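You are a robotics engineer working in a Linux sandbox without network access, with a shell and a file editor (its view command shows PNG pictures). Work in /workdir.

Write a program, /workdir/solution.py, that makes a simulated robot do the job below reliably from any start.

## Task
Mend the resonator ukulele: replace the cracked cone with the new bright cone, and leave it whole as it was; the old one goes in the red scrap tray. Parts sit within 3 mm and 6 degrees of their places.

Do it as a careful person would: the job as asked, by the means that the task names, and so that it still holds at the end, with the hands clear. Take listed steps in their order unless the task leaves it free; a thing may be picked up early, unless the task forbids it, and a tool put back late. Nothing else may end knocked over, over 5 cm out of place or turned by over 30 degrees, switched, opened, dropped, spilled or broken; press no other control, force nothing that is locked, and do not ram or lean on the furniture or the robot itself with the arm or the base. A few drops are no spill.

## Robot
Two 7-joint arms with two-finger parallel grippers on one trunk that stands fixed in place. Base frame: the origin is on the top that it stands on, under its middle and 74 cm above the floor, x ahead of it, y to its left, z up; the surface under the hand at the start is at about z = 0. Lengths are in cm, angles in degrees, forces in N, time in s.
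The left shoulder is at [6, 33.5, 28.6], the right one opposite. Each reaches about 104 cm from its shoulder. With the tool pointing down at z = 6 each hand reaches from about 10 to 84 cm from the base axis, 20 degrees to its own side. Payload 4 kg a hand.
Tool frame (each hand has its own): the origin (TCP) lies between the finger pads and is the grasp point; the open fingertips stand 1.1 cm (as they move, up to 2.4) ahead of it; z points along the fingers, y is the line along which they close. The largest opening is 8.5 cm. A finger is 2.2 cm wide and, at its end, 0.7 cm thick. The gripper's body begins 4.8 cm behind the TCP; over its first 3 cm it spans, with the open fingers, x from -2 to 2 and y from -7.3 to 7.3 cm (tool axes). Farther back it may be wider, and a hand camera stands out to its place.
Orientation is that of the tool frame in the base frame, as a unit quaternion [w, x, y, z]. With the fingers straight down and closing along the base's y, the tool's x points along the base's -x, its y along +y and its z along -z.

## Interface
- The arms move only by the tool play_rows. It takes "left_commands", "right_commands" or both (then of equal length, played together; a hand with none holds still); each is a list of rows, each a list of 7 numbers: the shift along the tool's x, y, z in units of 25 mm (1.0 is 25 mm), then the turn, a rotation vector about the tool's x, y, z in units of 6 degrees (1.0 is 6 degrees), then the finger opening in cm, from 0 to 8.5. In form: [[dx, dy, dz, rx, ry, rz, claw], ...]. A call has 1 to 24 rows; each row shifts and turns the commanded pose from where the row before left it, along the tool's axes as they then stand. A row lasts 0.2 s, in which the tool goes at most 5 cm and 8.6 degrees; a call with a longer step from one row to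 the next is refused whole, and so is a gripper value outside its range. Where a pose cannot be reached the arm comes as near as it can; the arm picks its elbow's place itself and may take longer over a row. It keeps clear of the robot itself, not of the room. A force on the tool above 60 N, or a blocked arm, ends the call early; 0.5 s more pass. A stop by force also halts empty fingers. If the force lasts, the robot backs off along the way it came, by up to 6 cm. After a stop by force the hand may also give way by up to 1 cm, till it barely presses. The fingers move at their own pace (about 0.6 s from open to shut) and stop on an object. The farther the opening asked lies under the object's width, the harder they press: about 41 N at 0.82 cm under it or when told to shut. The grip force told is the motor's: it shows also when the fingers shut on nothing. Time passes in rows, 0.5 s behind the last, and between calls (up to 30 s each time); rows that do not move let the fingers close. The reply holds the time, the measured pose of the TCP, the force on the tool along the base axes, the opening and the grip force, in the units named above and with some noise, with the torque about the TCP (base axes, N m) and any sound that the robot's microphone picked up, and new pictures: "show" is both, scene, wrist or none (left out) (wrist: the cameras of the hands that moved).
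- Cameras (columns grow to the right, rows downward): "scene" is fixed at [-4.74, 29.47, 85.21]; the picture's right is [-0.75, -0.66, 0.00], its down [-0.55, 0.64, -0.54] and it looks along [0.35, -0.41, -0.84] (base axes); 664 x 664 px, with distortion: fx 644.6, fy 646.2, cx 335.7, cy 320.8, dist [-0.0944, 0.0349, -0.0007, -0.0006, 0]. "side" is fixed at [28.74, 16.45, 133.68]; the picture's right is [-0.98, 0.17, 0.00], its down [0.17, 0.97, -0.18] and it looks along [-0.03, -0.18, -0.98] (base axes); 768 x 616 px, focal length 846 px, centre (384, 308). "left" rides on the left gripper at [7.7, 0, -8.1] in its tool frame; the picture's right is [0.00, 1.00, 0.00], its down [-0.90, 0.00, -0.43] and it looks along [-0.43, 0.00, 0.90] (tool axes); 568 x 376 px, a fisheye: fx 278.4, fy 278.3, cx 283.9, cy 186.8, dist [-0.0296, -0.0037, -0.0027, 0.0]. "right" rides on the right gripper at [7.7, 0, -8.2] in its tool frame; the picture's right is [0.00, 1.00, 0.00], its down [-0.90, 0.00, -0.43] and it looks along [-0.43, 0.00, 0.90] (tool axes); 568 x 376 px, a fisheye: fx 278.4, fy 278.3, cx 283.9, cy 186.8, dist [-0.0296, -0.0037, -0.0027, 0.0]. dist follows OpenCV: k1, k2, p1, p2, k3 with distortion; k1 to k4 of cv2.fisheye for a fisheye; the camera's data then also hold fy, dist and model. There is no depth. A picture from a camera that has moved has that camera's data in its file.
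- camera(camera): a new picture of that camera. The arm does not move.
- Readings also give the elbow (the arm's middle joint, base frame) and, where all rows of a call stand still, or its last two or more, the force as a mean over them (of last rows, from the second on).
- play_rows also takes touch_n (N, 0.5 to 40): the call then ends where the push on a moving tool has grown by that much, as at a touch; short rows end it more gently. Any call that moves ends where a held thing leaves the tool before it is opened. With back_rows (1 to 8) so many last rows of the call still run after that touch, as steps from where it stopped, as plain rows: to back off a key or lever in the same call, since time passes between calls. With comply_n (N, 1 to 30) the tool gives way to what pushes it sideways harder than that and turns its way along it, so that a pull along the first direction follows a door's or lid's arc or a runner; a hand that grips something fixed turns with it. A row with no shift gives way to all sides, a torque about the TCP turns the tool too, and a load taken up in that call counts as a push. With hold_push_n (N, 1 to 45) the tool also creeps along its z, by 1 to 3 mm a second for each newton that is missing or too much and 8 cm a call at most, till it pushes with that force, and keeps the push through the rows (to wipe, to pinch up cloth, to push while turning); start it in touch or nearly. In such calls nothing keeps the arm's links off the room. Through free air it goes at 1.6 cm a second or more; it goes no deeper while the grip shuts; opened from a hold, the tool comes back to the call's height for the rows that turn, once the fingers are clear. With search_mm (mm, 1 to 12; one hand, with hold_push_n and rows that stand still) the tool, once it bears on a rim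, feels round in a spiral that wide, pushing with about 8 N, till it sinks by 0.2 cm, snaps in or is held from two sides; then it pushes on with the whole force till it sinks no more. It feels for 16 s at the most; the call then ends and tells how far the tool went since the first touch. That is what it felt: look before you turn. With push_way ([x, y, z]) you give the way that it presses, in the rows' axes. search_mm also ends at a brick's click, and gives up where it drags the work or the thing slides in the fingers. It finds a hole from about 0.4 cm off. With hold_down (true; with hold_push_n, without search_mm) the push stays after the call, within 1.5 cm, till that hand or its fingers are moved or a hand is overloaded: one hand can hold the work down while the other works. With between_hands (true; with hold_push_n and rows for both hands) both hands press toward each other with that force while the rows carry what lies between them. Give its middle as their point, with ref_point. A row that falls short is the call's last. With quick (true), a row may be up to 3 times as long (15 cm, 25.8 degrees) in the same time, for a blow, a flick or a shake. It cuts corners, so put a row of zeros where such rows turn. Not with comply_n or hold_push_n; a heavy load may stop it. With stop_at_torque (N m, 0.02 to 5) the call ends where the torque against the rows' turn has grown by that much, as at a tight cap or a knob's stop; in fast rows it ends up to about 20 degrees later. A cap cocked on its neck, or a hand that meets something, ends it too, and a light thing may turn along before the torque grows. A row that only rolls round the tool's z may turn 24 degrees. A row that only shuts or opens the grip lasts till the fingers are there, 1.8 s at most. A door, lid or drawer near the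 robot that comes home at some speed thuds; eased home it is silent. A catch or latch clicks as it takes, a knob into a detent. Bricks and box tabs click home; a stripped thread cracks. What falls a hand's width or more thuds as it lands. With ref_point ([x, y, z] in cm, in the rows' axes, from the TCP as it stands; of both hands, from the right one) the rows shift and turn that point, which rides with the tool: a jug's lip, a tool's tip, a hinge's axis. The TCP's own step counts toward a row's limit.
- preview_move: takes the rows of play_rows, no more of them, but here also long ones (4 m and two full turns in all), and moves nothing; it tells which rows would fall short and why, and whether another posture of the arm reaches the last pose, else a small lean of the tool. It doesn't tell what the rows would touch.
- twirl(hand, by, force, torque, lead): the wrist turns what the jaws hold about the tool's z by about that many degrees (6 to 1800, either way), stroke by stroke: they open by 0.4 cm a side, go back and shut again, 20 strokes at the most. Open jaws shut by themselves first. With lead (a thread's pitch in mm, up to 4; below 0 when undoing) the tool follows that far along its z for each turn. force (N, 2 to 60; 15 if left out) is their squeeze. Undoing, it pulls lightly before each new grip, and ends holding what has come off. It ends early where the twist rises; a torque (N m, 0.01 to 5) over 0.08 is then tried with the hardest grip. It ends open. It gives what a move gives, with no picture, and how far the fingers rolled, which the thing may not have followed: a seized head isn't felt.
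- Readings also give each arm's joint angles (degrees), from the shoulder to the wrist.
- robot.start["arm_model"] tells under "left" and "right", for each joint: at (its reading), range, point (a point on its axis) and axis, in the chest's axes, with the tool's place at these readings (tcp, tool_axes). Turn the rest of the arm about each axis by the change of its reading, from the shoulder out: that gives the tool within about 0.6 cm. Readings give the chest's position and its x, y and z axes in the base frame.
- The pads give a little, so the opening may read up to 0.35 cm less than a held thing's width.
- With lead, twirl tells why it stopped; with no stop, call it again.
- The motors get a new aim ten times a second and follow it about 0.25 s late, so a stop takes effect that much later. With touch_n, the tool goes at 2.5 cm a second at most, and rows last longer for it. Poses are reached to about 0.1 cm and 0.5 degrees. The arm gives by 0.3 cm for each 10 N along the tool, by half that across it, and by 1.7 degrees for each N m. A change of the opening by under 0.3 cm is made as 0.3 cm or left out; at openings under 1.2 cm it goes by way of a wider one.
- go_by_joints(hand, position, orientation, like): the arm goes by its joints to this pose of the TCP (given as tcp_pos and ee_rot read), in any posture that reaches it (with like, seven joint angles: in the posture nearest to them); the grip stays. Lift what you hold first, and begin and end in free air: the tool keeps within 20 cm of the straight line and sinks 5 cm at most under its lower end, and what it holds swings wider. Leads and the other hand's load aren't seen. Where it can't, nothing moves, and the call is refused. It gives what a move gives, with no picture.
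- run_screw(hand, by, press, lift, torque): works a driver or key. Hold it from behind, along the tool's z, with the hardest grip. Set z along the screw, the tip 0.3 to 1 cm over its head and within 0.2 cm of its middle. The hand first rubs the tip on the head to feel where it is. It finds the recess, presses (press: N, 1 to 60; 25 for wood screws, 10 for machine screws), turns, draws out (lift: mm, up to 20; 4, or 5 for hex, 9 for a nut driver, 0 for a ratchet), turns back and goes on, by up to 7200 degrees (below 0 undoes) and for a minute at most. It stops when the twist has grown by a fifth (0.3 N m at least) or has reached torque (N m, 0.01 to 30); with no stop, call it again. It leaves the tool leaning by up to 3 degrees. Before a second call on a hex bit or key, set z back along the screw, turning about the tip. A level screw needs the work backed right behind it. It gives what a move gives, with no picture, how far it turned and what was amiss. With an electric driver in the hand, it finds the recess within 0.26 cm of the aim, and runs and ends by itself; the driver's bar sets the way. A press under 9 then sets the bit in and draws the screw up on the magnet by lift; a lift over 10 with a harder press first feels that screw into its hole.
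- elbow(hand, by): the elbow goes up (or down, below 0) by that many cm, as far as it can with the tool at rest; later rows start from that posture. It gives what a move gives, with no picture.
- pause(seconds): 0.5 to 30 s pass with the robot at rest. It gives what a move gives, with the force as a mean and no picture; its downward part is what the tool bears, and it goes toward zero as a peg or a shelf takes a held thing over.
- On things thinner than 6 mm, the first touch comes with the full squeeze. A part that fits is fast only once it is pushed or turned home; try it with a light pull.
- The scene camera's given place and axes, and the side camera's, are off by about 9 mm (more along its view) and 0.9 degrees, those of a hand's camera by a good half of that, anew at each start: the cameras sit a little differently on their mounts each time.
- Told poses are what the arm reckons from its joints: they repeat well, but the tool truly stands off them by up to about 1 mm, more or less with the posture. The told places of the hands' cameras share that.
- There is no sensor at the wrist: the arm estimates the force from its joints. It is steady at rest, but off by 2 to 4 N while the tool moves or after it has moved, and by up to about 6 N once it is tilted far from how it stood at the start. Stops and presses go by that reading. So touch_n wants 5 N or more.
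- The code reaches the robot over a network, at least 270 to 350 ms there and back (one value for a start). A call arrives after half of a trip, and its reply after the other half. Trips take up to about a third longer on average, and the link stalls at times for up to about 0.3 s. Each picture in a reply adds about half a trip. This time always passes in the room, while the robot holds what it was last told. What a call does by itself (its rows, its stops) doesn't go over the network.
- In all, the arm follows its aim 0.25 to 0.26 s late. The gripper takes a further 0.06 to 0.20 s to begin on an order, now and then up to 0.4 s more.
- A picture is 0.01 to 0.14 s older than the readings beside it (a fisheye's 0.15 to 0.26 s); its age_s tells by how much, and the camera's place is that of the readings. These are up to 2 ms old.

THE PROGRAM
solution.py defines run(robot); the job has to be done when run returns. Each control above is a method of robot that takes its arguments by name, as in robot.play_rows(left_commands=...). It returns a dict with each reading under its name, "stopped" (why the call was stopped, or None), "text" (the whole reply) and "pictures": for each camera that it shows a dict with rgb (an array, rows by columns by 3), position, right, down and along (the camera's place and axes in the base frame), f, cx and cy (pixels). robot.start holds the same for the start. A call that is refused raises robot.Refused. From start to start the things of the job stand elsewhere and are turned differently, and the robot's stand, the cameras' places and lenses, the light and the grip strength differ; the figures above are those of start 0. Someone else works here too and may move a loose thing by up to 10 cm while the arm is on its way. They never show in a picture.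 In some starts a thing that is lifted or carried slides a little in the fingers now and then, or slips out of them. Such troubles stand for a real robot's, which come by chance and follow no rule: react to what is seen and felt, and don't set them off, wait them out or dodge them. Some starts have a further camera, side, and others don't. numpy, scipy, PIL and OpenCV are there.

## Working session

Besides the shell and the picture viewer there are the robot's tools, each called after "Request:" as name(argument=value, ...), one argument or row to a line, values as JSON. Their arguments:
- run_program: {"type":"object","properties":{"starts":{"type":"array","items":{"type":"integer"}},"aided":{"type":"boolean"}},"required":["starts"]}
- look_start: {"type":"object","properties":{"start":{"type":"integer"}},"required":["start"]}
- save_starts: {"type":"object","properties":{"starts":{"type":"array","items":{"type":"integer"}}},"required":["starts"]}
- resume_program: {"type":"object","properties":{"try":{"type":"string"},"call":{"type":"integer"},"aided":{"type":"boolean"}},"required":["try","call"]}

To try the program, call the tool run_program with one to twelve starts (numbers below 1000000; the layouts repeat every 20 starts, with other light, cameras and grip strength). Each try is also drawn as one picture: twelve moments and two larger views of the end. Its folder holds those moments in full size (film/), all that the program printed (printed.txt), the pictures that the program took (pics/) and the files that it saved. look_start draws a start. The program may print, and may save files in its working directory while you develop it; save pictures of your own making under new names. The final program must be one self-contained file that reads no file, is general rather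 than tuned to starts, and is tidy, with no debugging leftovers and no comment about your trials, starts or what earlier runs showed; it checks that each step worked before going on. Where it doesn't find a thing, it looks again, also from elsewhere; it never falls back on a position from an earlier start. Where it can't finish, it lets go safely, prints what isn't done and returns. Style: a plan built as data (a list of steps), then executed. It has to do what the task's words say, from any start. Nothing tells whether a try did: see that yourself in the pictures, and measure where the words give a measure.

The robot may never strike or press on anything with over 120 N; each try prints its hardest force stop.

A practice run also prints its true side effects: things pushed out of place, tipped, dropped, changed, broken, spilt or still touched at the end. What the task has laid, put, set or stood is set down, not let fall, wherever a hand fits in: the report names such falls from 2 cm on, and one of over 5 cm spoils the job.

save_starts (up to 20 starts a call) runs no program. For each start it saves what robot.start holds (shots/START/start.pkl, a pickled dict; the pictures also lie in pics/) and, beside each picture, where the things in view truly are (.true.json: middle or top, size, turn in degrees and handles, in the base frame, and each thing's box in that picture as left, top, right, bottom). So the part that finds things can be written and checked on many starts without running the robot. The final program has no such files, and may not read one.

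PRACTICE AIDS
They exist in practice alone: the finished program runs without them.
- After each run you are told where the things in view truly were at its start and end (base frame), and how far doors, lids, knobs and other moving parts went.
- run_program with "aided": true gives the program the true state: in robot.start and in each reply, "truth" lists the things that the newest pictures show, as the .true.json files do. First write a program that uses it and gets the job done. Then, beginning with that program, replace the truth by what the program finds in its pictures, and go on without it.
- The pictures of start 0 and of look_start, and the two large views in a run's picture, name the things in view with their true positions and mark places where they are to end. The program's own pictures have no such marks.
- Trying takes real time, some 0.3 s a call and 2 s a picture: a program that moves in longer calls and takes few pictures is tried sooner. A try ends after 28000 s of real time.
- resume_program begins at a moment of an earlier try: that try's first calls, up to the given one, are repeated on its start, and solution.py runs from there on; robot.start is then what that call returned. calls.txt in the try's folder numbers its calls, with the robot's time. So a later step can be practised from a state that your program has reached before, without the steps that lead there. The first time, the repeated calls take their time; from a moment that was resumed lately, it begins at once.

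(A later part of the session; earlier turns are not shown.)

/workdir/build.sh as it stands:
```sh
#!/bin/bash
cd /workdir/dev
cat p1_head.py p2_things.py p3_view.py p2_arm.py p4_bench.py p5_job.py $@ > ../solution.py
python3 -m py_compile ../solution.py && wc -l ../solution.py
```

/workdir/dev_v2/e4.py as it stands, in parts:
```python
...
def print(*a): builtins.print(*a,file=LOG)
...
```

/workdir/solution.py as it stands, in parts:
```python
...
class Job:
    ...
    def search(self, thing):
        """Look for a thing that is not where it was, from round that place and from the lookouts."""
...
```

```bash
cd /workdir && cat dev/p5_job.py
```

```text
# -------------------------------------------------------------------------------------- job

# High places from which the hands overlook the top; each arm comes and goes by its first one.
LOOKOUTS = {"left": [hand_down([34, 18, 33]), hand_down([46, 36, 33], 35), hand_down([24, -5, 33])],
            "right": [hand_down([27, -5, 33]), hand_down([42, -14, 33]), hand_down([30, 12, 33])]}
# Views of the seated cover plate for the left camera, as x, y, z and yaw; the right one's are mirrored.
CALIBRATION = [(0, 0, 14.6, 0), (-2, -7, 9.6, 0), (-5, 4, 11.6, 45), (0, -1, 9.1, 90)]
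HOVER = 8.0
TOUCH = 6.0
LEANS = (0, -15, 15, -30, 30)
# Where an upturned biscuit changes hands, and the pose of the hand that takes it, in its own frame.
MEETING = (38.0, 5.0, 42.0)
FAR_SIDE = level(0, 0, UPTURNED.height - fingertip(UPTURNED.width), 180)
# Shut fingertips on the edge of the ukulele's top, with the hand leaning outward.
STEADYING = (hand_down([10.0, 0, BODY_TOP + 0.1], 180) * Pose([0, 0, 0], turn("y", -20))).backed(2.4)

Transfer = namedtuple("Transfer", "cost arm hold goal")


def holds(part, lean):
    """The ways to hold a part from above with the hand at this lean, as its poses in the tool frame."""
    tips = (part.grip - 2.4 + 1.1 * abs(np.sin(np.radians(lean)))) * UP
    return [Pose(tips, turn("z", yaw) @ turn("y", 180 + lean)).backed(2.4).inverse()
            for yaw in range(0, 360, part.period or 15)]


def reaches(arm, tool):
    """Whether the arm gets to the pose and can back off from it."""
    return all(arm.chain.solve(tool.backed(by)) is not None for by in (0.0, HOVER))


class Job:
    """The steps of the repair. Only one arm at a time is out over the top."""

    def __init__(self, robot):
        self.bench = Bench()
        self.places = self.bench.places
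        self.arms = [Arm(robot, hand, self.bench) for hand in HANDS]
        self.arm = None

    # ------------------------------------------------------------------------ getting about

    def idle_arm(self):
        return next(arm for arm in self.arms if arm is not self.arm)

    def go(self, arm, tool):
        if arm is not self.arm:
            self.withdraw()
            arm.swing_to(LOOKOUTS[arm.hand][0])
            self.arm = arm
        if not arm.aim.near(tool, 0.05):
            arm.move(*self.bench.way(arm, tool), tool)

    def withdraw(self):
        if self.arm:
            self.go(self.arm, LOOKOUTS[self.arm.hand][0])
            self.arm.swing(REST_JOINTS)
            self.arm = None

    def strains(self, arm, tools, part=None):
        """How awkward each tool pose is: crowded, leaning, far round on the wrist or barely in reach."""
        p, R = np.array([tool.p for tool in tools]), np.array([tool.R for tool in tools])
        points = p[:, None] + hand_points(part.opening if part else arm.opening) @ R.transpose(0, 2, 1)
        wrist = p - WRIST * R[:, :, 2]
        roll = arm.chain.side * (hand_yaw(R) - arm.chain.bearing(wrist)) % 360
        lean = np.degrees(np.arccos(np.clip(-R[:, 2, 2], -1, 1)))
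        outward = flat_length(p - arm.chain.shoulder) - flat_length(wrist - arm.chain.shoulder)
        return (self.bench.crowding(points, part) + lean / 10 + np.maximum(np.abs(outward) - 8, 0) / 3
                + np.abs(roll - 50) / 90 + 0.2 * np.maximum(20 - roll, 0)
                + np.maximum(3 - arm.chain.spare_reach(wrist), 0) ** 2 / 2 + 3.0 * (arm is not self.arm))

    def over(self, thing, arms):
        """The arm and the pose from which it best looks down on a thing."""
        point = self.places[thing].p + (WELL_FLOOR * UP if thing is UKULELE else 0)
        tools = [hand_down(point + (dx, dy, 14.0), yaw) for yaw in range(0, 360, 15)
                 for dx, dy in ((0, 0), (-5, 0), (5, 0), (0, -5), (0, 5))]
        options = [(cost + flat_length(tool.p - point) / 3, arm, tool)
                   for arm in arms for cost, tool in zip(self.strains(arm, tools), tools)]
        for _, arm, tool in sorted(options, key=lambda option: option[0])[:60]:
            if arm.chain.solve(tool) is not None:
                return arm, tool
        raise Trouble(f"no hand gets over the {thing.name}")

    # ------------------------------------------------------------------------------ looking

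    def look_twice(self, arm, tool):
        """Views from beside the pose and from the pose itself, which together tell heights well."""
        sides = [tool.shifted(by * tool.R[:, 1]) for by in (-5.0, 5.0)]
        sides = [sides[k] for k in np.argsort(self.strains(arm, sides)) if arm.chain.solve(sides[k]) is not None]
        views = []
        for pose in sides[:1] + [tool]:
            self.go(arm, pose)
            views.append(arm.look())
        return views

    def spot(self, thing, views, within=15.0):
        """Note the thing's place if the views show it."""
        guess = self.places[thing]
        pose = find(views, thing, guess, within)
        if pose is not None:
            self.places[thing] = pose
            return True
        if thing in OTHER_SIDE and len(views) > 1:
            pose = find(views, OTHER_SIDE[thing], guess, within)
            if pose is not None:
                del self.places[thing]
                self.places[OTHER_SIDE[thing]] = pose
                raise Trouble("the biscuit has turned over")
        return False

    def search(self, thing):
        """Look for a thing that is not where it was, from round that place and from the lookouts."""
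        last, arms = self.places[thing], sorted(self.arms, key=lambda arm: arm is not self.arm)
        arm, tool = self.over(thing, arms)
        posts = [(arm, tool.backed(6.0))] + [(arm, tool) for arm in arms for tool in LOOKOUTS[arm.hand]]
        for arm, tool in posts:
            self.go(arm, tool)
            arm.jaws(8.5)
            if self.spot(thing, self.look_twice(arm, tool), 25.0 + flat_length(tool.p - last.p)):
                if self.spot(thing, self.look_twice(*self.over(thing, self.arms))):
                    return
                self.places[thing] = last
        raise Trouble(f"the {thing.name} is nowhere to be seen")

    def inspect(self, thing, arm):
        """Measure a thing from above; returns the views."""
        for _ in range(2):
            views = self.look_twice(*self.over(thing, [arm]))
            if self.spot(thing, views):
                return views
            self.search(thing)
        raise Trouble(f"the {thing.name} is not seen clearly")

    def check_grip(self):
        """See how the held part sits in the fingers now; of the biscuit they hide too much for that."""
        arm, part = self.arm, self.arm.holding
        if part in OTHER_SIDE:
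            return
        views = [arm.look()]
        for pitch, slide in product((0, -10, 10), (0.0, 0.7, 1.4)):
            guess = arm.tool * Pose([0, 0, 0], turn("y", pitch)) * arm.hold
            pose = fit(views, part, guess.shifted(-slide * UP), 12.0)
            if shares(views, part, pose)[0] > 0.65:
                arm.hold = arm.tool.inverse() * pose
                return

    # ----------------------------------------------------------------------------- handling

    def endings(self, arm, part, hold, goals):
        """The goals, best first, with the strain of setting the part down there added to their costs."""
        tool = hold.inverse()
        costs = self.strains(arm, [goal * tool for _, goal in goals], part) + [cost for cost, _ in goals]
        return [(costs[k], goals[k][1]) for k in np.argsort(costs)]

    def choose(self, part, goals):
        """The arm, the hold and the goal that make the easiest transfer."""
        options, pose = [], self.places[part]
        for arm, lean in product(self.arms, LEANS):
            ways = holds(part, lean)
            costs = self.strains(arm, [pose * hold.inverse() for hold in ways], part) + abs(lean) / 6
            for k in np.argsort(costs)[:6]:
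                ends = self.endings(arm, part, ways[k], goals)
                options += [Transfer(costs[k] + cost, arm, ways[k], goal) for cost, goal in ends[:5]]
        for option in sorted(options, key=lambda option: option.cost):
            if all(reaches(option.arm, end * option.hold.inverse()) for end in (pose, option.goal)):
                return option
        raise Trouble(f"no hand can take the {part.name} where it has to go")

    def take(self, part, goals):
        """Close in on the part, looking again on the way, and lift it; returns the goal chosen for it."""
        for _ in range(5):
            _, arm, hold, goal = self.choose(part, goals())
            planned = self.places[part]
            self.go(arm, (planned * hold.inverse()).backed(HOVER))
            arm.jaws(part.opening)
            views = self.look_twice(arm, arm.aim)
            if not self.spot(part, views):
                self.search(part)
            elif self.places[part].near(planned, 2.0):
                if self.close_in(part, hold, views):
                    self.lift()
                    return goal
                arm.jaws(part.opening)
                arm.move(arm.aim.backed(HOVER), step=1.5)
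        raise Trouble(f"the {part.name} could not be gripped")

    def close_in(self, part, hold, views):
        """Lower the jaws round the part and grip it, unless a last look shows that it has moved."""
        arm, seen = self.arm, self.places[part]
        if arm.move((seen * hold.inverse()).backed(2.5), step=1.5, touch=12.0):
            return False
        views = views + [arm.look()]
        if not self.spot(part, views[-1:]) or flat_length(self.places[part].p - seen.p) > 0.4:
            return False
        pose = self.places[part] = find(views, part, seen) or seen
        arm.move((pose * hold.inverse()).backed(2.0))
        arm.move(pose * hold.inverse(), step=0.5, touch=8.0)
        return arm.grip(part, pose)

    def lift(self):
        """Ease the gripped part free; one that lies under the neck is drawn out sideways first."""
        arm, part, ukulele = self.arm, self.arm.holding, self.places[UKULELE]
        local = ukulele.inverse() * self.places[part]
        under = local(part_points(part))
        if ((off_neck(under) < 0.5) & (off_body(under) > 0) & (under[:, 2] < 2.0)).any():
            away = unit(from_neck(local.p)) * (part.radius + 2.0 - off_neck(local.p))
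            arm.move(arm.aim.shifted(0.3 * UP), arm.aim.shifted(0.3 * UP + ukulele.R @ away), step=0.8)
        arm.move(arm.aim.shifted(1.2 * UP), step=0.4)
        if part is COVER and self.bench.latched:
            arm.move(arm.aim.shifted(-1.2 * UP), step=0.4)
            self.pull_free()
        self.check_grip()

    def pull_free(self):
        """Pull the gripped plate out of its catch while the other hand holds the ukulele down by its edge."""
        arm, helper = self.arm, self.idle_arm()
        yaws = helper.chain.side * np.array([45, 70, 110, 135])
        tools = [self.places[UKULELE].spun(yaw) * STEADYING for yaw in yaws]
        tools = [tools[k] for k in np.argsort(self.strains(helper, tools)) if reaches(helper, tools[k])]
        try:
            if tools:
                helper.jaws(0.0)
                helper.swing_to(tools[0].backed(HOVER))
                helper.move(tools[0].shifted(1.5 * UP), step=1.5)
                helper.move(tools[0].shifted(-0.5 * UP), step=0.2, touch=TOUCH)
                helper.push(30.0, hold_down=True)
                foot = arm.tool.p[2]
                for _ in range(5):
                    arm.rise(0.35)
                    self.bench.latched &= arm.tool.p[2] < foot + 1.4
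                    if not self.bench.latched:
                        return
                arm.rise(-1.75)
            self.release()
            raise Trouble("the cover plate does not come loose")
        finally:
            if helper.aim.p[2] < 12.0:
                helper.rise(2.5)
                helper.move(helper.aim.backed(HOVER), step=1.5)
            helper.swing(REST_JOINTS)
            helper.jaws(8.5)

    def line_up(self, pose):
        """Bring the held part to the pose from above, minding how it sits in the fingers."""
        arm = self.arm
        for _ in range(3):
            self.check_grip()
            tool = pose * arm.hold.inverse()
            if arm.aim.near(tool, 0.4):
                break
            arm.move(tool.at_height(max(tool.p[2], arm.aim.p[2])))
            if arm.move(tool, step=0.5, touch=8.0):
                arm.move(arm.aim.shifted(UP))
        arm.move(tool, step=0.5, touch=8.0)

    def lower(self, goal, sink):
        """Lower the held part onto the goal; returns how far above it the part came to rest."""
        arm = self.arm
        self.line_up(goal.shifted((sink + 1.0) * UP))
        touched = arm.move(goal.shifted(-0.8 * UP) * arm.hold.inverse(), step=0.2, touch=TOUCH)
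        return (arm.tool * arm.hold).p[2] - goal.p[2] if touched else np.inf

    def put(self, goal, sink=0.0):
        """Set the held part down at the goal; where it stays on the rim of a seat, try closely round that."""
        arm, part, heights = self.arm, self.arm.holding, {}
        arm.move(*self.bench.way(arm, goal * arm.hold.inverse()), step=2.0)
        for place in [goal] + [goal.shifted(by) for by in circle(0.22, 0, 6) if sink]:
            heights[place] = self.lower(place, sink)
            if heights[place] < (0.3 if sink else 0.9):
                return self.release()
            arm.move(arm.aim.shifted(UP), step=0.5)
        # A part that has slid down in the fingers unseen seems to rest high even in its place.
        lowest = min(heights, key=heights.get)
        if heights[lowest] > 0.9 or self.lower(lowest, sink) > 0.9:
            raise Trouble(f"the {part.name} does not go down into its place")
        self.release()

    def release(self):
        arm, part = self.arm, self.arm.holding
        arm.holding, self.places[part] = None, arm.tool * arm.hold
        arm.move(arm.aim.shifted(0.1 * UP))
        arm.jaws(max(part.opening, arm.held_width + 2.0))
        arm.move(arm.aim.backed(HOVER), step=1.5)

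    def free_hand(self):
        """Set down what is still held, close by if there is room, and back off."""
        arm = self.arm
        if arm and arm.holding:
            try:
                goals = self.endings(arm, arm.holding, arm.hold, self.parking(arm.holding))
                self.put(next(goal for _, goal in goals if reaches(arm, goal * arm.hold.inverse())))
            except (Trouble, StopIteration):
                if arm.holding:
                    arm.move(arm.aim.at_height(2.0), step=0.3, touch=TOUCH)
                    self.release()
        if arm and arm.aim.p[2] < 16.0:
            arm.move(arm.aim.at_height(16.0), step=1.5)

    def turn_over(self):
        """Pass the upturned biscuit to the other hand, which takes its rim from the far side with crossed jaws."""
        self.take(UPTURNED, lambda: [(0.0, self.places[UPTURNED])])
        giver, taker = self.arm, self.idle_arm()
        hold = Pose(giver.hold.p, tilt_onto(-giver.hold.R[:, 2]) @ turn("y", 180))
        pose = Pose(MEETING, turn("x", -90 * giver.chain.side))
        offers = [pose.spun(angle) * hold.inverse() for angle in (90, -90)]
        tools = {giver: max(offers, key=lambda tool: round(tool.backed(WRIST).p[2])), taker: pose * FAR_SIDE}
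        self.go(giver, LOOKOUTS[giver.hand][0])
        try:
            giver.swing_to(tools[giver])
            taker.jaws(UPTURNED.opening)
            taker.swing_to(tools[taker].backed(5.0))
            taker.move(tools[taker], step=0.8)
            if not taker.grip(UPTURNED, pose * Pose(BISCUIT.height * UP, turn("x", 180))):
                raise Trouble("the biscuit did not change hands")
            self.arm, giver.holding, taker.holding = taker, None, BISCUIT
            self.places[BISCUIT] = self.places.pop(UPTURNED)
        finally:
            empty = self.idle_arm()
            if empty.aim.near(tools[empty], 5.0):
                empty.jaws(UPTURNED.opening)
                empty.move(tools[empty].backed(5.0), step=1.5)
            empty.swing(REST_JOINTS)
            self.arm.swing_to(LOOKOUTS[self.arm.hand][0])

    # -------------------------------------------------------------------------------- goals

    def spins(self, part, pose):
        """The pose at every yaw, costing more the farther the part has to be turned."""
        return [(abs(spin) / 90, level(*pose, self.places[part].yaw + spin)) for spin in range(-180, 180, 15)]

    def parking(self, part):
        spots = self.bench.spots(part, [arm.chain for arm in self.arms])
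        return [(cost + more, goal) for cost, place in spots for more, goal in self.spins(part, place)[::2]]

    def seat_of(self, part):
        ukulele = self.places[UKULELE]
        middle = self.places[BRIGHT].p if part is BISCUIT else ukulele.p
        return level(*middle[:2], SEATS[part].height, ukulele.yaw)

    def seats(self, part):
        """The part's seat as it was and, at a cost, turned in the ways that look the same."""
        return [(abs(spin) / 10, self.seat_of(part).spun(spin)) for spin in range(-180, 180, part.period or 15)]

    def seated(self, part, views):
        if not self.spot(part, views):
            return False
        off = self.seat_of(part).inverse() * self.places[part]
        turned = abs(wrap(off.yaw, part.period)) if part.period else 0.0
        return max(flat_length(off.p), abs(off.p[2]), part.radius * np.radians(off.tilt)) < 0.28 and turned < 4.0

    # -------------------------------------------------------------------------------- steps

    def clear_view(self):
        for arm in self.arms:
            x, y, z = arm.aim.p
            arm.move(Pose([x, np.clip(y, -30, 30), z], arm.aim.R))
        self.arms[0].swing(REST_JOINTS)

    def adjust_cameras(self):
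        for arm in self.arms[::-1]:
            for tool in LOOKOUTS[arm.hand]:
                self.go(arm, tool)
                cover = find([arm.look()], COVER, self.places.get(COVER, level(*tool.p[:2], 0.0)), 60.0)
                if cover is not None:
                    break
            else:
                raise Trouble("the cover plate is nowhere to be seen")
            cover, views = level(*cover.p[:2], SEATS[COVER].height, cover.yaw), []
            for x, y, z, yaw in CALIBRATION:
                self.go(arm, hand_down(cover.p + (x, y * arm.chain.side, z), yaw * arm.chain.side))
                views.append(arm.look())
            self.places[COVER] = calibrate(views, cover)

    def survey(self):
        arm, cover, views = self.arms[0], self.places[COVER], []
        for tool in LOOKOUTS[arm.hand]:
            self.go(arm, tool)
            views.append(arm.look())
        found = [find(views, WHOLE_UKULELE, cover.at_height(0.0).spun(angle)) for angle in (0, 180)]
        found = [pose for pose in found if pose is not None]
        if not found:
            raise Trouble("the ukulele's neck is not seen")
        ukulele = self.places[UKULELE] = max(found, key=lambda pose: shares(views, WHOLE_UKULELE, pose).mean())
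        for part in (COVER, BISCUIT, CRACKED):
            self.places[part] = ukulele.at_height(SEATS[part].height)
        for view in views:
            view.ukulele = ukulele
        for thing in (TRAY, BRIGHT):
            self.places[thing] = ukulele
            if not any(self.spot(thing, views[:k + 1], 60.0) for k in range(len(views))[::-1]):
                self.search(thing)
        self.bench.chart(views)

    def set_aside(self, part):
        self.put(self.take(part, lambda: self.parking(part)))
        if not self.spot(part, [self.arm.look()]) or self.bench.off_things(self.places[part].p, part) < part.radius:
            raise Trouble(f"the {part.name} does not lie where it was put")

    def scrap(self, part):
        def goals():
            return self.spins(part, self.places[TRAY].p + TRAY_FLOOR * UP)

        self.inspect(TRAY, self.choose(part, goals()).arm)
        self.put(self.take(part, goals))
        views = self.inspect(TRAY, self.arm)
        off = self.spot(part, views) and self.places[TRAY].inverse() * self.places[part]
        if not off or np.abs(off.p - TRAY_FLOOR * UP).max() > 1.3 or off.tilt > 5:
            raise Trouble(f"the {part.name} does not lie flat in the tray")

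    def seat(self, part):
        if flat_length(self.places[part].p - self.places[UKULELE].p) < UKULELE.radius + part.radius:
            self.set_aside(part)
        base = SEATS[part].base
        views = self.inspect(UKULELE, self.choose(part, self.seats(part)).arm)
        if base and not self.seated(base, views):
            raise Unseated(base)
        self.put(self.take(part, lambda: self.seats(part)), SEATS[part].sink)
        if not self.seated(part, self.look_twice(self.arm, self.arm.aim)):
            raise Trouble(f"the {part.name} does not sit in its place")

    def press_home(self, part):
        """Push on the middle of the strap with shut fingers until the plate snaps in."""
        arm, pose = self.arm, self.places[part]
        tools = [pose * hand_down([0, 0, part.height + fingertip(0.0)], yaw) for yaw in (0, 180)]
        tool = tools[np.argmin(self.strains(arm, tools, part))]
        self.go(arm, tool.backed(4.0))
        arm.jaws(0.0)
        arm.move(tool.backed(0.8), step=1.0)
        for force in (22.0, 30.0):
            if not self.bench.latched:
                arm.move(tool.backed(-0.5), step=0.2, touch=TOUCH)
                arm.push(force)
                arm.rise(2.5)
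        arm.move(tool.backed(HOVER), step=1.5)
        arm.jaws(part.opening)
        if not self.seated(part, self.look_twice(arm, arm.aim)) or not self.bench.latched:
            raise Unseated(part)

    def recover(self):
        self.free_hand()
        if UPTURNED in self.places:
            self.turn_over()
            self.free_hand()


# ------------------------------------------------------------------------------------- plan

Step = namedtuple("Step", "words action things")

PLAN = [
    Step("clear the view", Job.clear_view, ()),
    Step("adjust the hand cameras on the cover plate", Job.adjust_cameras, ()),
    Step("find the things and the free room", Job.survey, ()),
    Step("lift off the cover plate", Job.set_aside, (COVER,)),
    Step("lift off the biscuit", Job.set_aside, (BISCUIT,)),
    Step("lay the cracked cone in the red tray", Job.scrap, (CRACKED,)),
    Step("set the bright cone in the well", Job.seat, (BRIGHT,)),
    Step("set the biscuit on the cone", Job.seat, (BISCUIT,)),
    Step("put the cover plate back", Job.seat, (COVER,)),
    Step("press the cover plate home", Job.press_home, (COVER,)),
    Step("take the hands away", Job.withdraw, ()),
]
RECOVER = Step("recover from the setback", Job.recover, ())
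MOST_SETBACKS = 6                       # for any one step


def run(robot):
    job, todo, setbacks = Job(robot), list(PLAN), Counter()
    while todo and MOST_SETBACKS not in setbacks.values():
        step = todo[0]
        try:
            step.action(job, *step.things)
            print("done:", todo.pop(0).words)
        except Trouble as trouble:
            setbacks[step] += 1
            print(f"setback ({step.words}): {trouble}")
            if isinstance(trouble, Unseated):
                todo.insert(0, next(s for s in PLAN if s.action is Job.seat and s.things == (trouble.part,)))
            if step is not RECOVER:
                todo.insert(0, RECOVER)
    if todo:
        try:
            job.free_hand()
            job.withdraw()
        except Trouble as trouble:
            print("the hands could not be cleared:", trouble)
        print("not done:", "; ".join(step.words for step in todo))
```

```bash
cd /workdir && cat dev/hook.py; head -30 runs/026_start106/log.txt | cut -c1-170
```

```text
# ======================= development logging (not part of the final program) =======================
import pickle as _pickle, time as _time, traceback as _tb
np.set_printoptions(precision=2, suppress=True, linewidth=200)
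_LOG = open('log.txt', 'w', buffering=1); _DATA = []; _T = {}; _S = dict(n=0, t=0)
def _log(*a): print(f"[{_S['n']:3d} {_S['t']:6.1f}]", *a, file=_LOG)
_NAME = {'upturned biscuit': 'bridge biscuit', 'cover plate': 'cover plate', 'biscuit': 'bridge biscuit', 'cracked cone': 'cracked cone', 'bright cone': 'bright cone', 'red tray': 'red scrap tray', 'ukulele': 'resonator ukulele'}
def _err(thing, pose):
    t = _T.get(_NAME[thing.name])
    if t is None or pose is None: return ''
    c = pose([0, 19, 3.5] if thing.name == 'ukulele' else [0, 0, thing.height / 2])
    return f"err {c - t['centre']} true tilt {t['tilt']} yaw {wrap(t['yaw'] + 90):.0f}"
def _p(pose): return None if pose is None else f"{pose.p} tilt {pose.tilt:.1f} yaw {pose.yaw:.1f}"
_call = Arm.call
def _call2(self, control, **kw):
    _S['n'] += 1
    try: return _call(self, control, **kw)
    finally:
        r = self.reply; _S['t'] = r['t']
        for t in r.get('truth', []):
            if 'centre' in t: _T[t['name']] = t
        extra = [l[:110] for l in r['text'].split('\n') if not l.startswith(('left', 'right', 'chest', 't:', 'taken', 'stops so far')) and 'changed by as much' not in l]
        if extra: _log('   text', control, extra, self.tool.p)
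Arm.call = _call2
_look = Arm.look
def _look2(self):
    r = self.robot.camera(camera=self.hand); _S['n'] += 1
    for t in r.get('truth', []):
        if 'centre' in t: _T[t['name']] = t
    v = View(r['pictures'][self.hand], self, self.bench.places.get(UKULELE)); v.k = len(_DATA)
    _DATA.append(dict(n=_S['n'], hand=self.hand, pic=r['pictures'][self.hand], tool=(self.tool.p, self.tool.R), width=self.width, mount=self.mount, white=self.white,
                      truth=dict(_T), places={t.name: (p.p, p.R) for t, p in self.bench.places.items()}, holding=self.holding and self.holding.name))
    return v
Arm.look = _look2
_find = find
def find(views, thing, guess, within=0.0):
    t0 = _time.time(); pose = _find(views, thing, guess, within)
    _log('  find', thing.name + ('*' if thing is UPTURNED else ''), [v.k for v in views], _p(pose), '' if pose is None else shares(views, thing, pose), _err(thing, pose), f'{_time.time() - t0:.1f}s')
    return pose
def _wrap(name, after=None):
    f = getattr(Job, name)
    def g(self, *a, **kw):
        if after is None: _log(name.upper(), *[x.name for x in a if isinstance(x, Thing)])
        t0 = _time.time()
        try: out = f(self, *a, **kw)
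        except Trouble as e: _log('  !!', name, e); raise
        if after: after(self, a, out, _time.time() - t0)
        return out
    setattr(Job, name, g)
    for k, s in enumerate(PLAN):
        if s.action is f: PLAN[k] = s._replace(action=g)
for _n in 'adjust_cameras survey set_aside scrap seat press_home take put search free_hand turn_over pull_free'.split(): _wrap(_n)
_wrap('choose', lambda j, a, o, dt: _log('  choose', o.arm.hand, f'cost {o.cost:.1f} yaw {hand_yaw((j.places[a[0]] * o.hold.inverse()).R):.0f} lean {180 - o.hold.tilt:.0f} ->', _p(o.goal), f'{dt:.1f}s'))
_wrap('check_grip', lambda j, a, o, dt: _log('  grip', len(_DATA) - 1, j.arm.hold.p, f'tilt {180 - j.arm.hold.tilt:.1f} w {j.arm.width}', _err(j.arm.holding, j.arm.tool * j.arm.hold)))
_wrap('seated', lambda j, a, o, dt: _log('  seated', a[0].name, o, _p(j.seat_of(a[0]).inverse() * j.places[a[0]])))
_push = Arm.push
def _push2(self, f, **kw):
    p = self.tool.p; _push(self, f, **kw); _log('  feel' if 'search_mm' in kw else '  push', f, self.tool.p - p, self.reply[self.hand + '_contact_force'])
Arm.push = _push2
_release = Job.release
def _release2(self):
    _log('  release', _p(self.arm.tool * self.arm.hold), _err(self.arm.holding, self.arm.tool * self.arm.hold)); _release(self)
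Job.release = _release2
_init = Job.__init__
def _init2(self, robot):
    _init(self, robot); _S['job'] = self
Job.__init__ = _init2
_run = run
def run(robot):
    global print
    real = print
    def quiet(*a, **kw):
        if 'file' in kw: return real(*a, **kw)
        _log('PRINT', *a)
        if a[0] != 'done:' and _S.setdefault('said', 0) < 6: real(*[str(x)[:130] for x in a]); _S['said'] += 1
    print = quiet
    try: _run(robot)
    except Exception: real(_tb.format_exc()); _log(_tb.format_exc())
    _pickle.dump(_DATA, open('data.pkl', 'wb'))
    _pickle.dump(dict(start={k: v for k, v in robot.start.items() if k != 'pictures'}, rooms=_S['job'].bench.rooms), open('state.pkl', 'wb'))
_rise = Arm.rise
def _rise2(self, by):
    _rise(self, by); _log('  rise', self.hand, by, self.tool.p, self.reply[self.hand + '_contact_force'], self.bench.latched)
Arm.rise = _rise2
_wrap('lower', lambda j, a, o, dt: _log('  lower', a[0].p, f'{o:.2f}', 'HIGH' if o > 0.3 else ''))
[  3    4.9] PRINT done: clear the view
[  3    4.9] ADJUST_CAMERAS
[ 10   26.9]   find cover plate [0] [29.66 -4.1   4.15] tilt 0.0 yaw -0.2 [0.98 0.85 0.96 1.   0.86 1.  ] err [-0.14  0.4  -1.3 ] true tilt 0 yaw 0 0.9s
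[ 18   42.6]   find cover plate [1] [29.85 -4.14  4.19] tilt 0.0 yaw -0.2 [0.89 0.83 0.99 1.   0.79 1.  ] err [ 0.05  0.36 -1.26] true tilt 0 yaw 0 0.1s
[ 18   42.6]   find cover plate [2] [29.92 -4.21  4.08] tilt 0.0 yaw -0.3 [0.98 0.74 0.99 0.98 0.91 0.91] err [ 0.12  0.29 -1.37] true tilt 0 yaw 0 0.4s
[ 18   42.6]   find cover plate [3] [30.07 -4.35  4.2 ] tilt 0.0 yaw -0.2 [0.95 0.83 0.96 0.99 0.9  1.  ] err [ 0.27  0.15 -1.25] true tilt 0 yaw 0 0.1s
[ 18   42.6]   find cover plate [4] [30.07 -4.6   4.19] tilt 0.0 yaw -0.2 [0.86 0.53 0.96 0.96 0.81 1.  ] err [ 0.27 -0.1  -1.26] true tilt 0 yaw 0 0.5s
[ 27   64.0]   find cover plate [5] [30.08 -3.63  4.94] tilt 0.0 yaw 0.1 [0.93 0.71 0.7  0.97 0.93 1.  ] err [ 0.28  0.87 -0.51] true tilt 0 yaw 0 0.8s
[ 35   80.6]   find cover plate [6] [30.09 -3.65  5.  ] tilt 0.0 yaw 0.0 [0.89 0.83 0.99 1.   0.78 1.  ] err [ 0.29  0.85 -0.45] true tilt 0 yaw 0 0.1s
[ 35   80.6]   find cover plate [7] [30.07 -3.7   5.05] tilt 0.0 yaw 0.0 [0.96 0.75 0.99 0.98 0.89 0.91] err [ 0.27  0.8  -0.4 ] true tilt 0 yaw 0 0.1s
[ 35   80.6]   find cover plate [8] [29.46 -3.74  4.96] tilt 0.0 yaw 0.0 [0.96 0.83 0.99 0.98 0.9  1.  ] err [-0.34  0.76 -0.49] true tilt 0 yaw 0 0.1s
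[ 35   80.6]   find cover plate [9] [29.07 -4.23  5.05] tilt 0.0 yaw 0.0 [0.97 0.64 0.95 1.   0.91 1.  ] err [-0.73  0.27 -0.4 ] true tilt 0 yaw 0 0.6s
[ 35   80.6] PRINT done: adjust the hand cameras on the cover plate
[ 35   80.6] SURVEY
[ 43  101.8]   find ukulele [10, 11, 12] [29.8  -4.51  0.  ] tilt 0.0 yaw 0.1 [0.98 0.97 0.82 0.93 0.77] err [-0.01 -0.01  0.  ] true tilt 0 yaw 0 0.2s
[ 43  101.8]   find ukulele [10, 11, 12] None   0.1s
[ 43  101.8]   find red tray [10, 11, 12] [ 21.35 -28.21  -0.  ] tilt 0.0 yaw -0.5 [0.85 0.92 0.91] err [ 0.05 -0.21 -0.  ] true tilt 0 yaw 0 1.3s
[ 43  101.8]   find bright cone [10, 11, 12] [17.29 16.39  0.1 ] tilt 0.0 yaw 0.1 [0.99 0.65 0.89 0.87 0.88] err [-0.01 -0.11  0.05] true tilt 0 yaw 0 1.2s
[ 43  101.8] PRINT done: find the things and the free room
[ 43  101.8] SET_ASIDE cover plate
[ 43  101.8] TAKE cover plate
[ 43  101.8]   choose left cost 10.8 yaw 0 lean 0 -> [48. 38.  0.] tilt 0.0 yaw 30.1 0.2s
[ 49  115.4]   find cover plate [13, 14] [29.82 -4.46  5.37] tilt 0.0 yaw 0.1 [0.92 0.7  0.99 0.99 0.76 1.  ] err [ 0.02  0.04 -0.08] true tilt 0 yaw 0 0.2s
[ 51  119.4]   find cover plate [15] [29.83 -4.44  5.42] tilt 0.0 yaw 0.1 [0.89 0.79 0.99 0.96 0.76 1.  ] err [ 0.03  0.06 -0.03] true tilt 0 yaw 0 0.1s
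[ 51  119.4]   find cover plate [13, 14, 15] [29.81 -4.44  5.41] tilt 0.0 yaw 0.1 [0.92 0.73 1.   0.98 0.76 1.  ] err [ 0.01  0.06 -0.04] true tilt 0 yaw 0 0.2s
[ 55  126.3]    text play_rows ['heard: pop'] [29.81 -4.45 11.19]
[ 56  126.3]   grip 16 [-0.03 -0.02  4.55] tilt 0.2 w 1.76 err [ 0.05  0.02 -0.01] true tilt 0 yaw 0
[ 56  126.3] PUT
[ 58  136.5]    text play_rows ['stopped in row 14 (left hand): the held thing left the tool; the commanded pose is now the measured one'] [44.6  37.44  8.93]
[ 58  136.5]   !! put the cover plate slipped out of the fingers
```

```bash
cd /workdir && cat > tmp/an.py <<'E'
import re,sys,glob,numpy as np
for d in sorted(glob.glob('runs/'+sys.argv[1])):
    out=[];on=False
    for l in open(d+'/log.txt'):
        l=re.sub(r' +',' ',l.strip());keep=False
        if 'done: adjust the hand' in l: on=True
        m=re.search(r'err \[([^]]*)\]',l)
        if m and on:
            e=np.abs(np.array(m.group(1).split(),float));keep=e[:2].max()>(.45 if 'tray' in l else .22) or e[2]>.33
        if re.search(r'HIGH|SEARCH|PULL_FREE|TURN_OVER|PRINT setback|not done|False|Traceback|thud|stops so far|limit',l) and 'rise' not in l: keep=True
        if 'None' in l and 'ukulele' not in l: keep=True
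        if 'left the tool' in l: keep=True;l=l[:14]+' LEFT TOOL '+l[-22:]
        if keep: out.append(re.sub(r'\[[\d. ]{14,}\] err','err',l)[:150])
    if out: print('==',d[5:]);print('\n'.join(out[:int(sys.argv[2]) if len(sys.argv)>2 else 10]))
E
python3 tmp/an.py '026_*' 10; python3 -m pyflakes solution.py 2>&1 | head -3; awk 'length>120' solution.py | wc -l
```

```text
== 026_start106
[ 58 136.5] te LEFT TOOL ne'] [44.6 37.44 8.93]
[ 58 136.5] PRINT setback (lift off the cover plate): the cover plate slipped out of the fingers
[228 446.4] te LEFT TOOL '] [43.59 37.08 12.25]
[228 446.4] PRINT setback (put the cover plate back): the cover plate slipped out of the fingers
== 026_start112
[178 336.0] te LEFT TOOL '] [25.32 -1.84 12.51]
[178 336.0] PRINT setback (set the biscuit on the cone): the biscuit slipped out of the fingers
[226 417.6] te LEFT TOOL '] [55.18 37.67 10.29]
[226 417.6] PRINT setback (put the cover plate back): the cover plate slipped out of the fingers
== 026_start121
[ 86 167.5] PRINT setback (lay the cracked cone in the red tray): no hand can take the cracked cone where it has to go
[ 87 170.2] PRINT setback (lay the cracked cone in the red tray): no hand can take the cracked cone where it has to go
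[ 88 171.9] PRINT setback (lay the cracked cone in the red tray): no hand can take the cracked cone where it has to go
[ 89 173.6] PRINT setback (lay the cracked cone in the red tray): no hand can take the cracked cone where it has to go
[ 89 173.6] PRINT setback (lay the cracked cone in the red tray): no hand can take the cracked cone where it has to go
[ 89 173.6] PRINT setback (lay the cracked cone in the red tray): no hand can take the cracked cone where it has to go
[ 91 182.2] PRINT not done: recover from the setback; lay the cracked cone in the red tray; set the bright cone in the well; set the biscuit on the co
python3.13: No module named pyflakes
2
```

```bash
cd /workdir && ./build.sh hook.py
```

```text
1522 ../solution.py
```

Request:
run_program(
  starts=[121,124,125,126,127,128,129,130,131,133,141,161],
  aided=true,
)

```text
start 121: the program ran to its end; ended at 399 s after 221 calls; force stops 0; side effects: none; picture: runs/027_start121/film.png
truly, at the start (base frame, cm): bright cone middle [27.3, 11.5, 1.6], turned -90.0 degrees; bridge biscuit middle [39.8, -9.5, 7.2], turned -90.0 degrees; cover plate middle [39.8, -9.5, 7.4], turned -90.0 degrees; cracked cone middle [39.8, -9.5, 5.0], turned -90.0 degrees; red scrap tray top [31.3, -33.0, 0.4], turned 90.0 degrees; ukulele leaflet middle [61.7, 3.9, 13.3], turned -89.0 degrees; resonator ukulele middle [39.8, 9.5, 3.5], turned -90.0 degrees; red scrap tray middle [31.3, -33.0, 1.0], turned -90.0 degrees
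truly, at the end (base frame, cm): bright cone middle [39.8, -9.5, 5.0], turned -82.0 degrees; bridge biscuit middle [39.8, -9.5, 7.2], turned -90.0 degrees; cover plate middle [39.7, -9.5, 7.4], turned -90.0 degrees; cracked cone middle [31.4, -33.0, 2.0], turned -90.0 degrees; red scrap tray top [31.3, -33.0, 0.4], turned 90.0 degrees

start 124: the program ran to its end; ended at 388 s after 220 calls; force stops 0; side effects: none; picture: runs/027_start124/film.png
truly, at the start (base frame, cm): bright cone middle [27.3, 16.5, 1.6], turned -90.0 degrees; bridge biscuit middle [39.8, -4.5, 7.2], turned -90.0 degrees; cover plate middle [39.8, -4.5, 7.4], turned -90.0 degrees; cracked cone middle [39.8, -4.5, 5.0], turned -90.0 degrees; red scrap tray top [31.3, -28.0, 0.4], turned 90.0 degrees; red scrap tray middle [31.3, -28.0, 1.0], turned -90.0 degrees; resonator ukulele middle [39.8, 14.5, 3.5], turned -90.0 degrees; ukulele leaflet middle [62.4, -0.4, 13.3], turned -93.0 degrees
truly, at the end (base frame, cm): bright cone middle [39.9, -4.5, 5.0], turned -90.0 degrees; bridge biscuit middle [39.9, -4.5, 7.2], turned -90.0 degrees; cover plate middle [39.8, -4.5, 7.4], turned -90.0 degrees; cracked cone middle [31.4, -28.0, 2.0], turned -105.0 degrees; red scrap tray top [31.3, -28.0, 0.4], turned 90.0 degrees

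start 125: the program ran to its end; ended at 404 s after 224 calls; force stops 0; side effects: none; picture: runs/027_start125/film.png
truly, at the start (base frame, cm): bright cone middle [27.3, 16.5, 1.6], turned -90.0 degrees; bridge biscuit middle [39.8, -4.5, 7.2], turned -90.0 degrees; cover plate middle [39.8, -4.5, 7.4], turned -90.0 degrees; cracked cone middle [39.8, -4.5, 5.0], turned -90.0 degrees; red scrap tray top [31.3, -28.0, 0.4], turned 90.0 degrees; resonator ukulele middle [39.8, 14.5, 3.5], turned -90.0 degrees; ukulele leaflet middle [62.4, 3.5, 13.3], turned -90.0 degrees; red scrap tray middle [31.3, -28.0, 1.0], turned -90.0 degrees
truly, at the end (base frame, cm): bright cone middle [39.9, -4.5, 5.0], turned -90.0 degrees; bridge biscuit middle [39.9, -4.5, 7.2], turned -90.0 degrees; cover plate middle [39.8, -4.5, 7.4], turned -90.0 degrees; cracked cone middle [31.3, -28.0, 2.0], turned -89.0 degrees; red scrap tray top [31.3, -28.0, 0.4], turned 90.0 degrees

start 126: the program ran to its end; ended at 470 s after 243 calls; force stops 0; side effects: none; picture: runs/027_start126/film.png
truly, at the start (base frame, cm): bright cone middle [17.3, 16.5, 1.6], turned -90.0 degrees; bridge biscuit middle [29.8, -4.5, 7.2], turned -90.0 degrees; cover plate middle [29.8, -4.5, 7.4], turned -90.0 degrees; cracked cone middle [29.8, -4.5, 5.0], turned -90.0 degrees; red scrap tray top [21.3, -28.0, 0.4], turned 90.0 degrees; ukulele leaflet middle [53.2, 2.0, 13.3], turned -91.0 degrees; resonator ukulele middle [29.8, 14.5, 3.5], turned -90.0 degrees; red scrap tray middle [21.3, -28.0, 1.0], turned -90.0 degrees
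truly, at the end (base frame, cm): bright cone middle [29.7, -4.5, 5.0], turned -91.0 degrees; bridge biscuit middle [29.8, -4.5, 7.2], turned -90.0 degrees; cover plate middle [29.7, -4.5, 7.4], turned -90.0 degrees; cracked cone middle [21.3, -28.1, 2.0], turned -89.0 degrees; red scrap tray top [21.3, -28.0, 0.4], turned 90.0 degrees

start 127: the program ran to its end; ended at 403 s after 221 calls; force stops 0; side effects: none; picture: runs/027_start127/film.png
truly, at the start (base frame, cm): bright cone middle [27.3, 16.5, 1.6], turned -90.0 degrees; bridge biscuit middle [39.8, -4.5, 7.2], turned -90.0 degrees; cover plate middle [39.8, -4.5, 7.4], turned -90.0 degrees; cracked cone middle [39.8, -4.5, 5.0], turned -90.0 degrees; red scrap tray top [31.3, -28.0, 0.4], turned 90.0 degrees; ukulele leaflet middle [61.5, -10.4, 13.3], turned -90.0 degrees; red scrap tray middle [31.3, -28.0, 1.0], turned -90.0 degrees; resonator ukulele middle [39.8, 14.5, 3.5], turned -90.0 degrees
truly, at the end (base frame, cm): bright cone middle [39.8, -4.5, 5.0], turned -90.0 degrees; bridge biscuit middle [39.8, -4.5, 7.2], turned -90.0 degrees; cover plate middle [39.8, -4.5, 7.4], turned -90.0 degrees; cracked cone middle [31.2, -28.3, 2.0], turned -87.0 degrees; red scrap tray top [31.3, -28.0, 0.4], turned 90.0 degrees

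start 128: the program ran to its end; ended at 386 s after 222 calls; force stops 0; side effects: none; picture: runs/027_start128/film.png
truly, at the start (base frame, cm): bright cone middle [27.3, 16.5, 1.6], turned -90.0 degrees; bridge biscuit middle [39.8, -4.5, 7.2], turned -90.0 degrees; cover plate middle [39.8, -4.5, 7.4], turned -90.0 degrees; cracked cone middle [39.8, -4.5, 5.0], turned -90.0 degrees; red scrap tray top [31.3, -28.0, 0.4], turned 90.0 degrees; red scrap tray middle [31.3, -28.0, 1.0], turned -90.0 degrees; resonator ukulele middle [39.8, 14.5, 3.5], turned -90.0 degrees; ukulele leaflet middle [62.0, -4.0, 13.3], turned -89.0 degrees
truly, at the end (base frame, cm): bright cone middle [39.9, -4.5, 5.0], turned -90.0 degrees; bridge biscuit middle [39.8, -4.5, 7.2], turned -90.0 degrees; cover plate middle [39.8, -4.5, 7.4], turned -90.0 degrees; cracked cone middle [31.4, -28.0, 2.0], turned -105.0 degrees; red scrap tray top [31.3, -28.0, 0.4], turned 90.0 degrees

start 129: the program ran to its end; ended at 488 s after 259 calls; force stops 0; side effects: none; picture: runs/027_start129/film.png
truly, at the start (base frame, cm): bright cone middle [22.3, 11.5, 1.6], turned -90.0 degrees; bridge biscuit middle [34.8, -9.5, 7.2], turned -90.0 degrees; cover plate middle [34.8, -9.5, 7.4], turned -90.0 degrees; cracked cone middle [34.8, -9.5, 5.0], turned -90.0 degrees; red scrap tray top [26.3, -33.0, 0.4], turned 90.0 degrees; ukulele leaflet middle [57.2, -2.3, 13.3], turned -92.0 degrees; resonator ukulele middle [34.8, 9.5, 3.5], turned -90.0 degrees; red scrap tray middle [26.3, -33.0, 1.0], turned -90.0 degrees
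truly, at the end (base frame, cm): bright cone middle [34.6, -9.4, 5.0], turned -90.0 degrees; bridge biscuit middle [34.7, -9.4, 7.2], turned -91.0 degrees; cover plate middle [34.7, -9.4, 7.4], turned -91.0 degrees; cracked cone middle [26.3, -33.0, 2.0], turned -90.0 degrees; red scrap tray top [26.3, -33.0, 0.4], turned 90.0 degrees
setback (lift off the biscuit): the biscuit slipped out of the fingers

start 130: the program ran to its end; ended at 429 s after 229 calls; force stops 0; side effects: none; picture: runs/027_start130/film.png
truly, at the start (base frame, cm): bright cone middle [17.3, 11.5, 1.6], turned -90.0 degrees; bridge biscuit middle [29.8, -9.5, 7.2], turned -90.0 degrees; cover plate middle [29.8, -9.5, 7.4], turned -90.0 degrees; cracked cone middle [29.8, -9.5, 5.0], turned -90.0 degrees; red scrap tray top [21.3, -33.0, 0.4], turned 90.0 degrees; ukulele leaflet middle [53.2, -1.6, 13.3], turned -91.0 degrees; red scrap tray middle [21.3, -33.0, 1.0], turned -90.0 degrees; resonator ukulele middle [29.8, 9.5, 3.5], turned -90.0 degrees
truly, at the end (base frame, cm): bright cone middle [30.0, -9.5, 5.0], turned -90.0 degrees; bridge biscuit middle [30.0, -9.6, 7.2], turned -90.0 degrees; cover plate middle [29.8, -9.5, 7.4], turned -90.0 degrees; cracked cone middle [21.3, -33.0, 2.0], turned -118.0 degrees; red scrap tray top [21.3, -33.0, 0.4], turned 90.0 degrees

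start 131: the program ran to its end; ended at 471 s after 241 calls; force stops 0; side effects: none; picture: runs/027_start131/film.png
truly, at the start (base frame, cm): bright cone middle [17.3, 16.5, 1.6], turned -90.0 degrees; bridge biscuit middle [29.8, -4.5, 7.2], turned -90.0 degrees; cover plate middle [29.8, -4.5, 7.4], turned -90.0 degrees; cracked cone middle [29.8, -4.5, 5.0], turned -90.0 degrees; red scrap tray top [21.3, -28.0, 0.4], turned 90.0 degrees; resonator ukulele middle [29.8, 14.5, 3.5], turned -90.0 degrees; ukulele leaflet middle [52.8, -7.4, 13.3], turned -91.0 degrees; red scrap tray middle [21.3, -28.0, 1.0], turned -90.0 degrees
truly, at the end (base frame, cm): bright cone middle [29.8, -4.5, 5.0], turned -90.0 degrees; bridge biscuit middle [29.8, -4.4, 7.2], turned -90.0 degrees; cover plate middle [29.8, -4.5, 7.4], turned -90.0 degrees; cracked cone middle [21.4, -28.1, 2.0], turned -88.0 degrees; red scrap tray top [21.3, -28.0, 0.4], turned 90.0 degrees

start 133: the program ran to its end; ended at 509 s after 272 calls; force stops 0; side effects: none; picture: runs/027_start133/film.png
truly, at the start (base frame, cm): bright cone middle [27.3, 11.5, 1.6], turned -90.0 degrees; bridge biscuit middle [39.8, -9.5, 7.2], turned -90.0 degrees; cover plate middle [39.8, -9.5, 7.4], turned -90.0 degrees; cracked cone middle [39.8, -9.5, 5.0], turned -90.0 degrees; red scrap tray top [31.3, -33.0, 0.4], turned 90.0 degrees; red scrap tray middle [31.3, -33.0, 1.0], turned -90.0 degrees; ukulele leaflet middle [62.0, -2.7, 13.3], turned -92.0 degrees; resonator ukulele middle [39.8, 9.5, 3.5], turned -90.0 degrees
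truly, at the end (base frame, cm): bright cone middle [39.9, -9.5, 5.0], turned -90.0 degrees; bridge biscuit middle [39.9, -9.5, 7.2], turned -90.0 degrees; cover plate middle [39.8, -9.5, 7.4], turned -90.0 degrees; cracked cone middle [31.3, -33.0, 2.0], turned -89.0 degrees; red scrap tray top [31.3, -33.0, 0.4], turned 90.0 degrees
setback (set the biscuit on the cone): the biscuit slipped out of the fingers
setback (set the biscuit on the cone): the biscuit slipped out of the fingers

start 141: the program ran to its end; ended at 462 s after 242 calls; force stops 0; side effects: none; picture: runs/027_start141/film.png
truly, at the start (base frame, cm): bright cone middle [27.3, 11.5, 1.6], turned -90.0 degrees; bridge biscuit middle [39.8, -9.5, 7.2], turned -90.0 degrees; cover plate middle [39.8, -9.5, 7.4], turned -90.0 degrees; cracked cone middle [39.8, -9.5, 5.0], turned -90.0 degrees; red scrap tray top [31.3, -33.0, 0.4], turned 90.0 degrees; ukulele leaflet middle [61.7, 3.9, 13.3], turned -89.0 degrees; resonator ukulele middle [39.8, 9.5, 3.5], turned -90.0 degrees; red scrap tray middle [31.3, -33.0, 1.0], turned -90.0 degrees
truly, at the end (base frame, cm): bright cone middle [39.8, -9.5, 5.0], turned -90.0 degrees; bridge biscuit middle [39.8, -9.5, 7.2], turned -91.0 degrees; cover plate middle [39.8, -9.5, 7.4], turned -91.0 degrees; cracked cone middle [31.3, -33.0, 2.0], turned -89.0 degrees; red scrap tray top [31.3, -33.0, 0.4], turned 90.0 degrees

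start 161: the program ran to its end; ended at 439 s after 236 calls; force stops 0; side effects: none; picture: runs/027_start161/film.png
truly, at the start (base frame, cm): bright cone middle [27.3, 11.5, 1.6], turned -90.0 degrees; bridge biscuit middle [39.8, -9.5, 7.2], turned -90.0 degrees; cover plate middle [39.8, -9.5, 7.4], turned -90.0 degrees; cracked cone middle [39.8, -9.5, 5.0], turned -90.0 degrees; red scrap tray top [31.3, -33.0, 0.4], turned 90.0 degrees; ukulele leaflet middle [61.7, 3.8, 13.3], turned -89.0 degrees; resonator ukulele middle [39.8, 9.5, 3.5], turned -90.0 degrees; red scrap tray middle [31.3, -33.0, 1.0], turned -90.0 degrees
truly, at the end (base frame, cm): bright cone middle [39.9, -9.5, 5.0], turned -90.0 degrees; bridge biscuit middle [39.9, -9.6, 7.2], turned -90.0 degrees; cover plate middle [39.7, -9.5, 7.4], turned -90.0 degrees; cracked cone middle [31.3, -33.1, 2.0], turned -89.0 degrees; red scrap tray top [31.3, -33.0, 0.4], turned 90.0 degrees
```

```bash
cd /workdir && python3 tmp/an.py '027_*' 14; ls; ls tmp | head -80 | tr '\n' ' '
```

```text
== 027_start127
[ 77 153.4] grip 22 [-0.01 0.04 3.82] tilt 0.3 w 0.4 err [0.1 0.06 0.51] true tilt 0 yaw 0
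[ 79 155.9] grip 22 [-0.01 0.04 3.82] tilt 0.3 w 0.4 err [0.1 0.12 0.48] true tilt 1 yaw 0
[ 81 158.7] lower [ 22. -10. 0.] 0.50 HIGH
[ 81 158.7] release [22.03 -9.97 0.5 ] tilt 0.5 yaw 0.0 err [0.04 0.13 0.5 ] true tilt 0 yaw 0
== 027_start129
[ 83 170.2] te LEFT TOOL ] [ 17.97 -15.91 5.83]
[ 83 170.2] PRINT setback (lift off the biscuit): the biscuit slipped out of the fingers
== 027_start133
[167 313.9] te LEFT TOOL ne'] [26.5 -1.15 6.84]
[167 313.9] PRINT setback (set the biscuit on the cone): the biscuit slipped out of the fingers
[185 344.6] te LEFT TOOL '] [26.01 -2.55 11.95]
[185 344.6] PRINT setback (set the biscuit on the cone): the biscuit slipped out of the fingers
__pycache__
build.sh
dev
dev_v1
dev_v2
pics
runs
shots
solution.py
start0
tmp
a.png an.py b.png ba.py droptest.sh geo.py geo2.py lg.py m0.png m1.png m2.png mc.sh mc_a.txt mc_b.txt meet.py meet2.py mounts.pkl o0.txt o1.txt rel.py scene0.png scene1.png side0.png side1.png slips.py t1.py t10.py t11.py t2.py t3.py t4.py t5.py t5b.py t6.py t7.py t8.py t9.py tr.py u1.py u2.py u3.py u4.py u5.py v1.py x.npy xl.npy 
```

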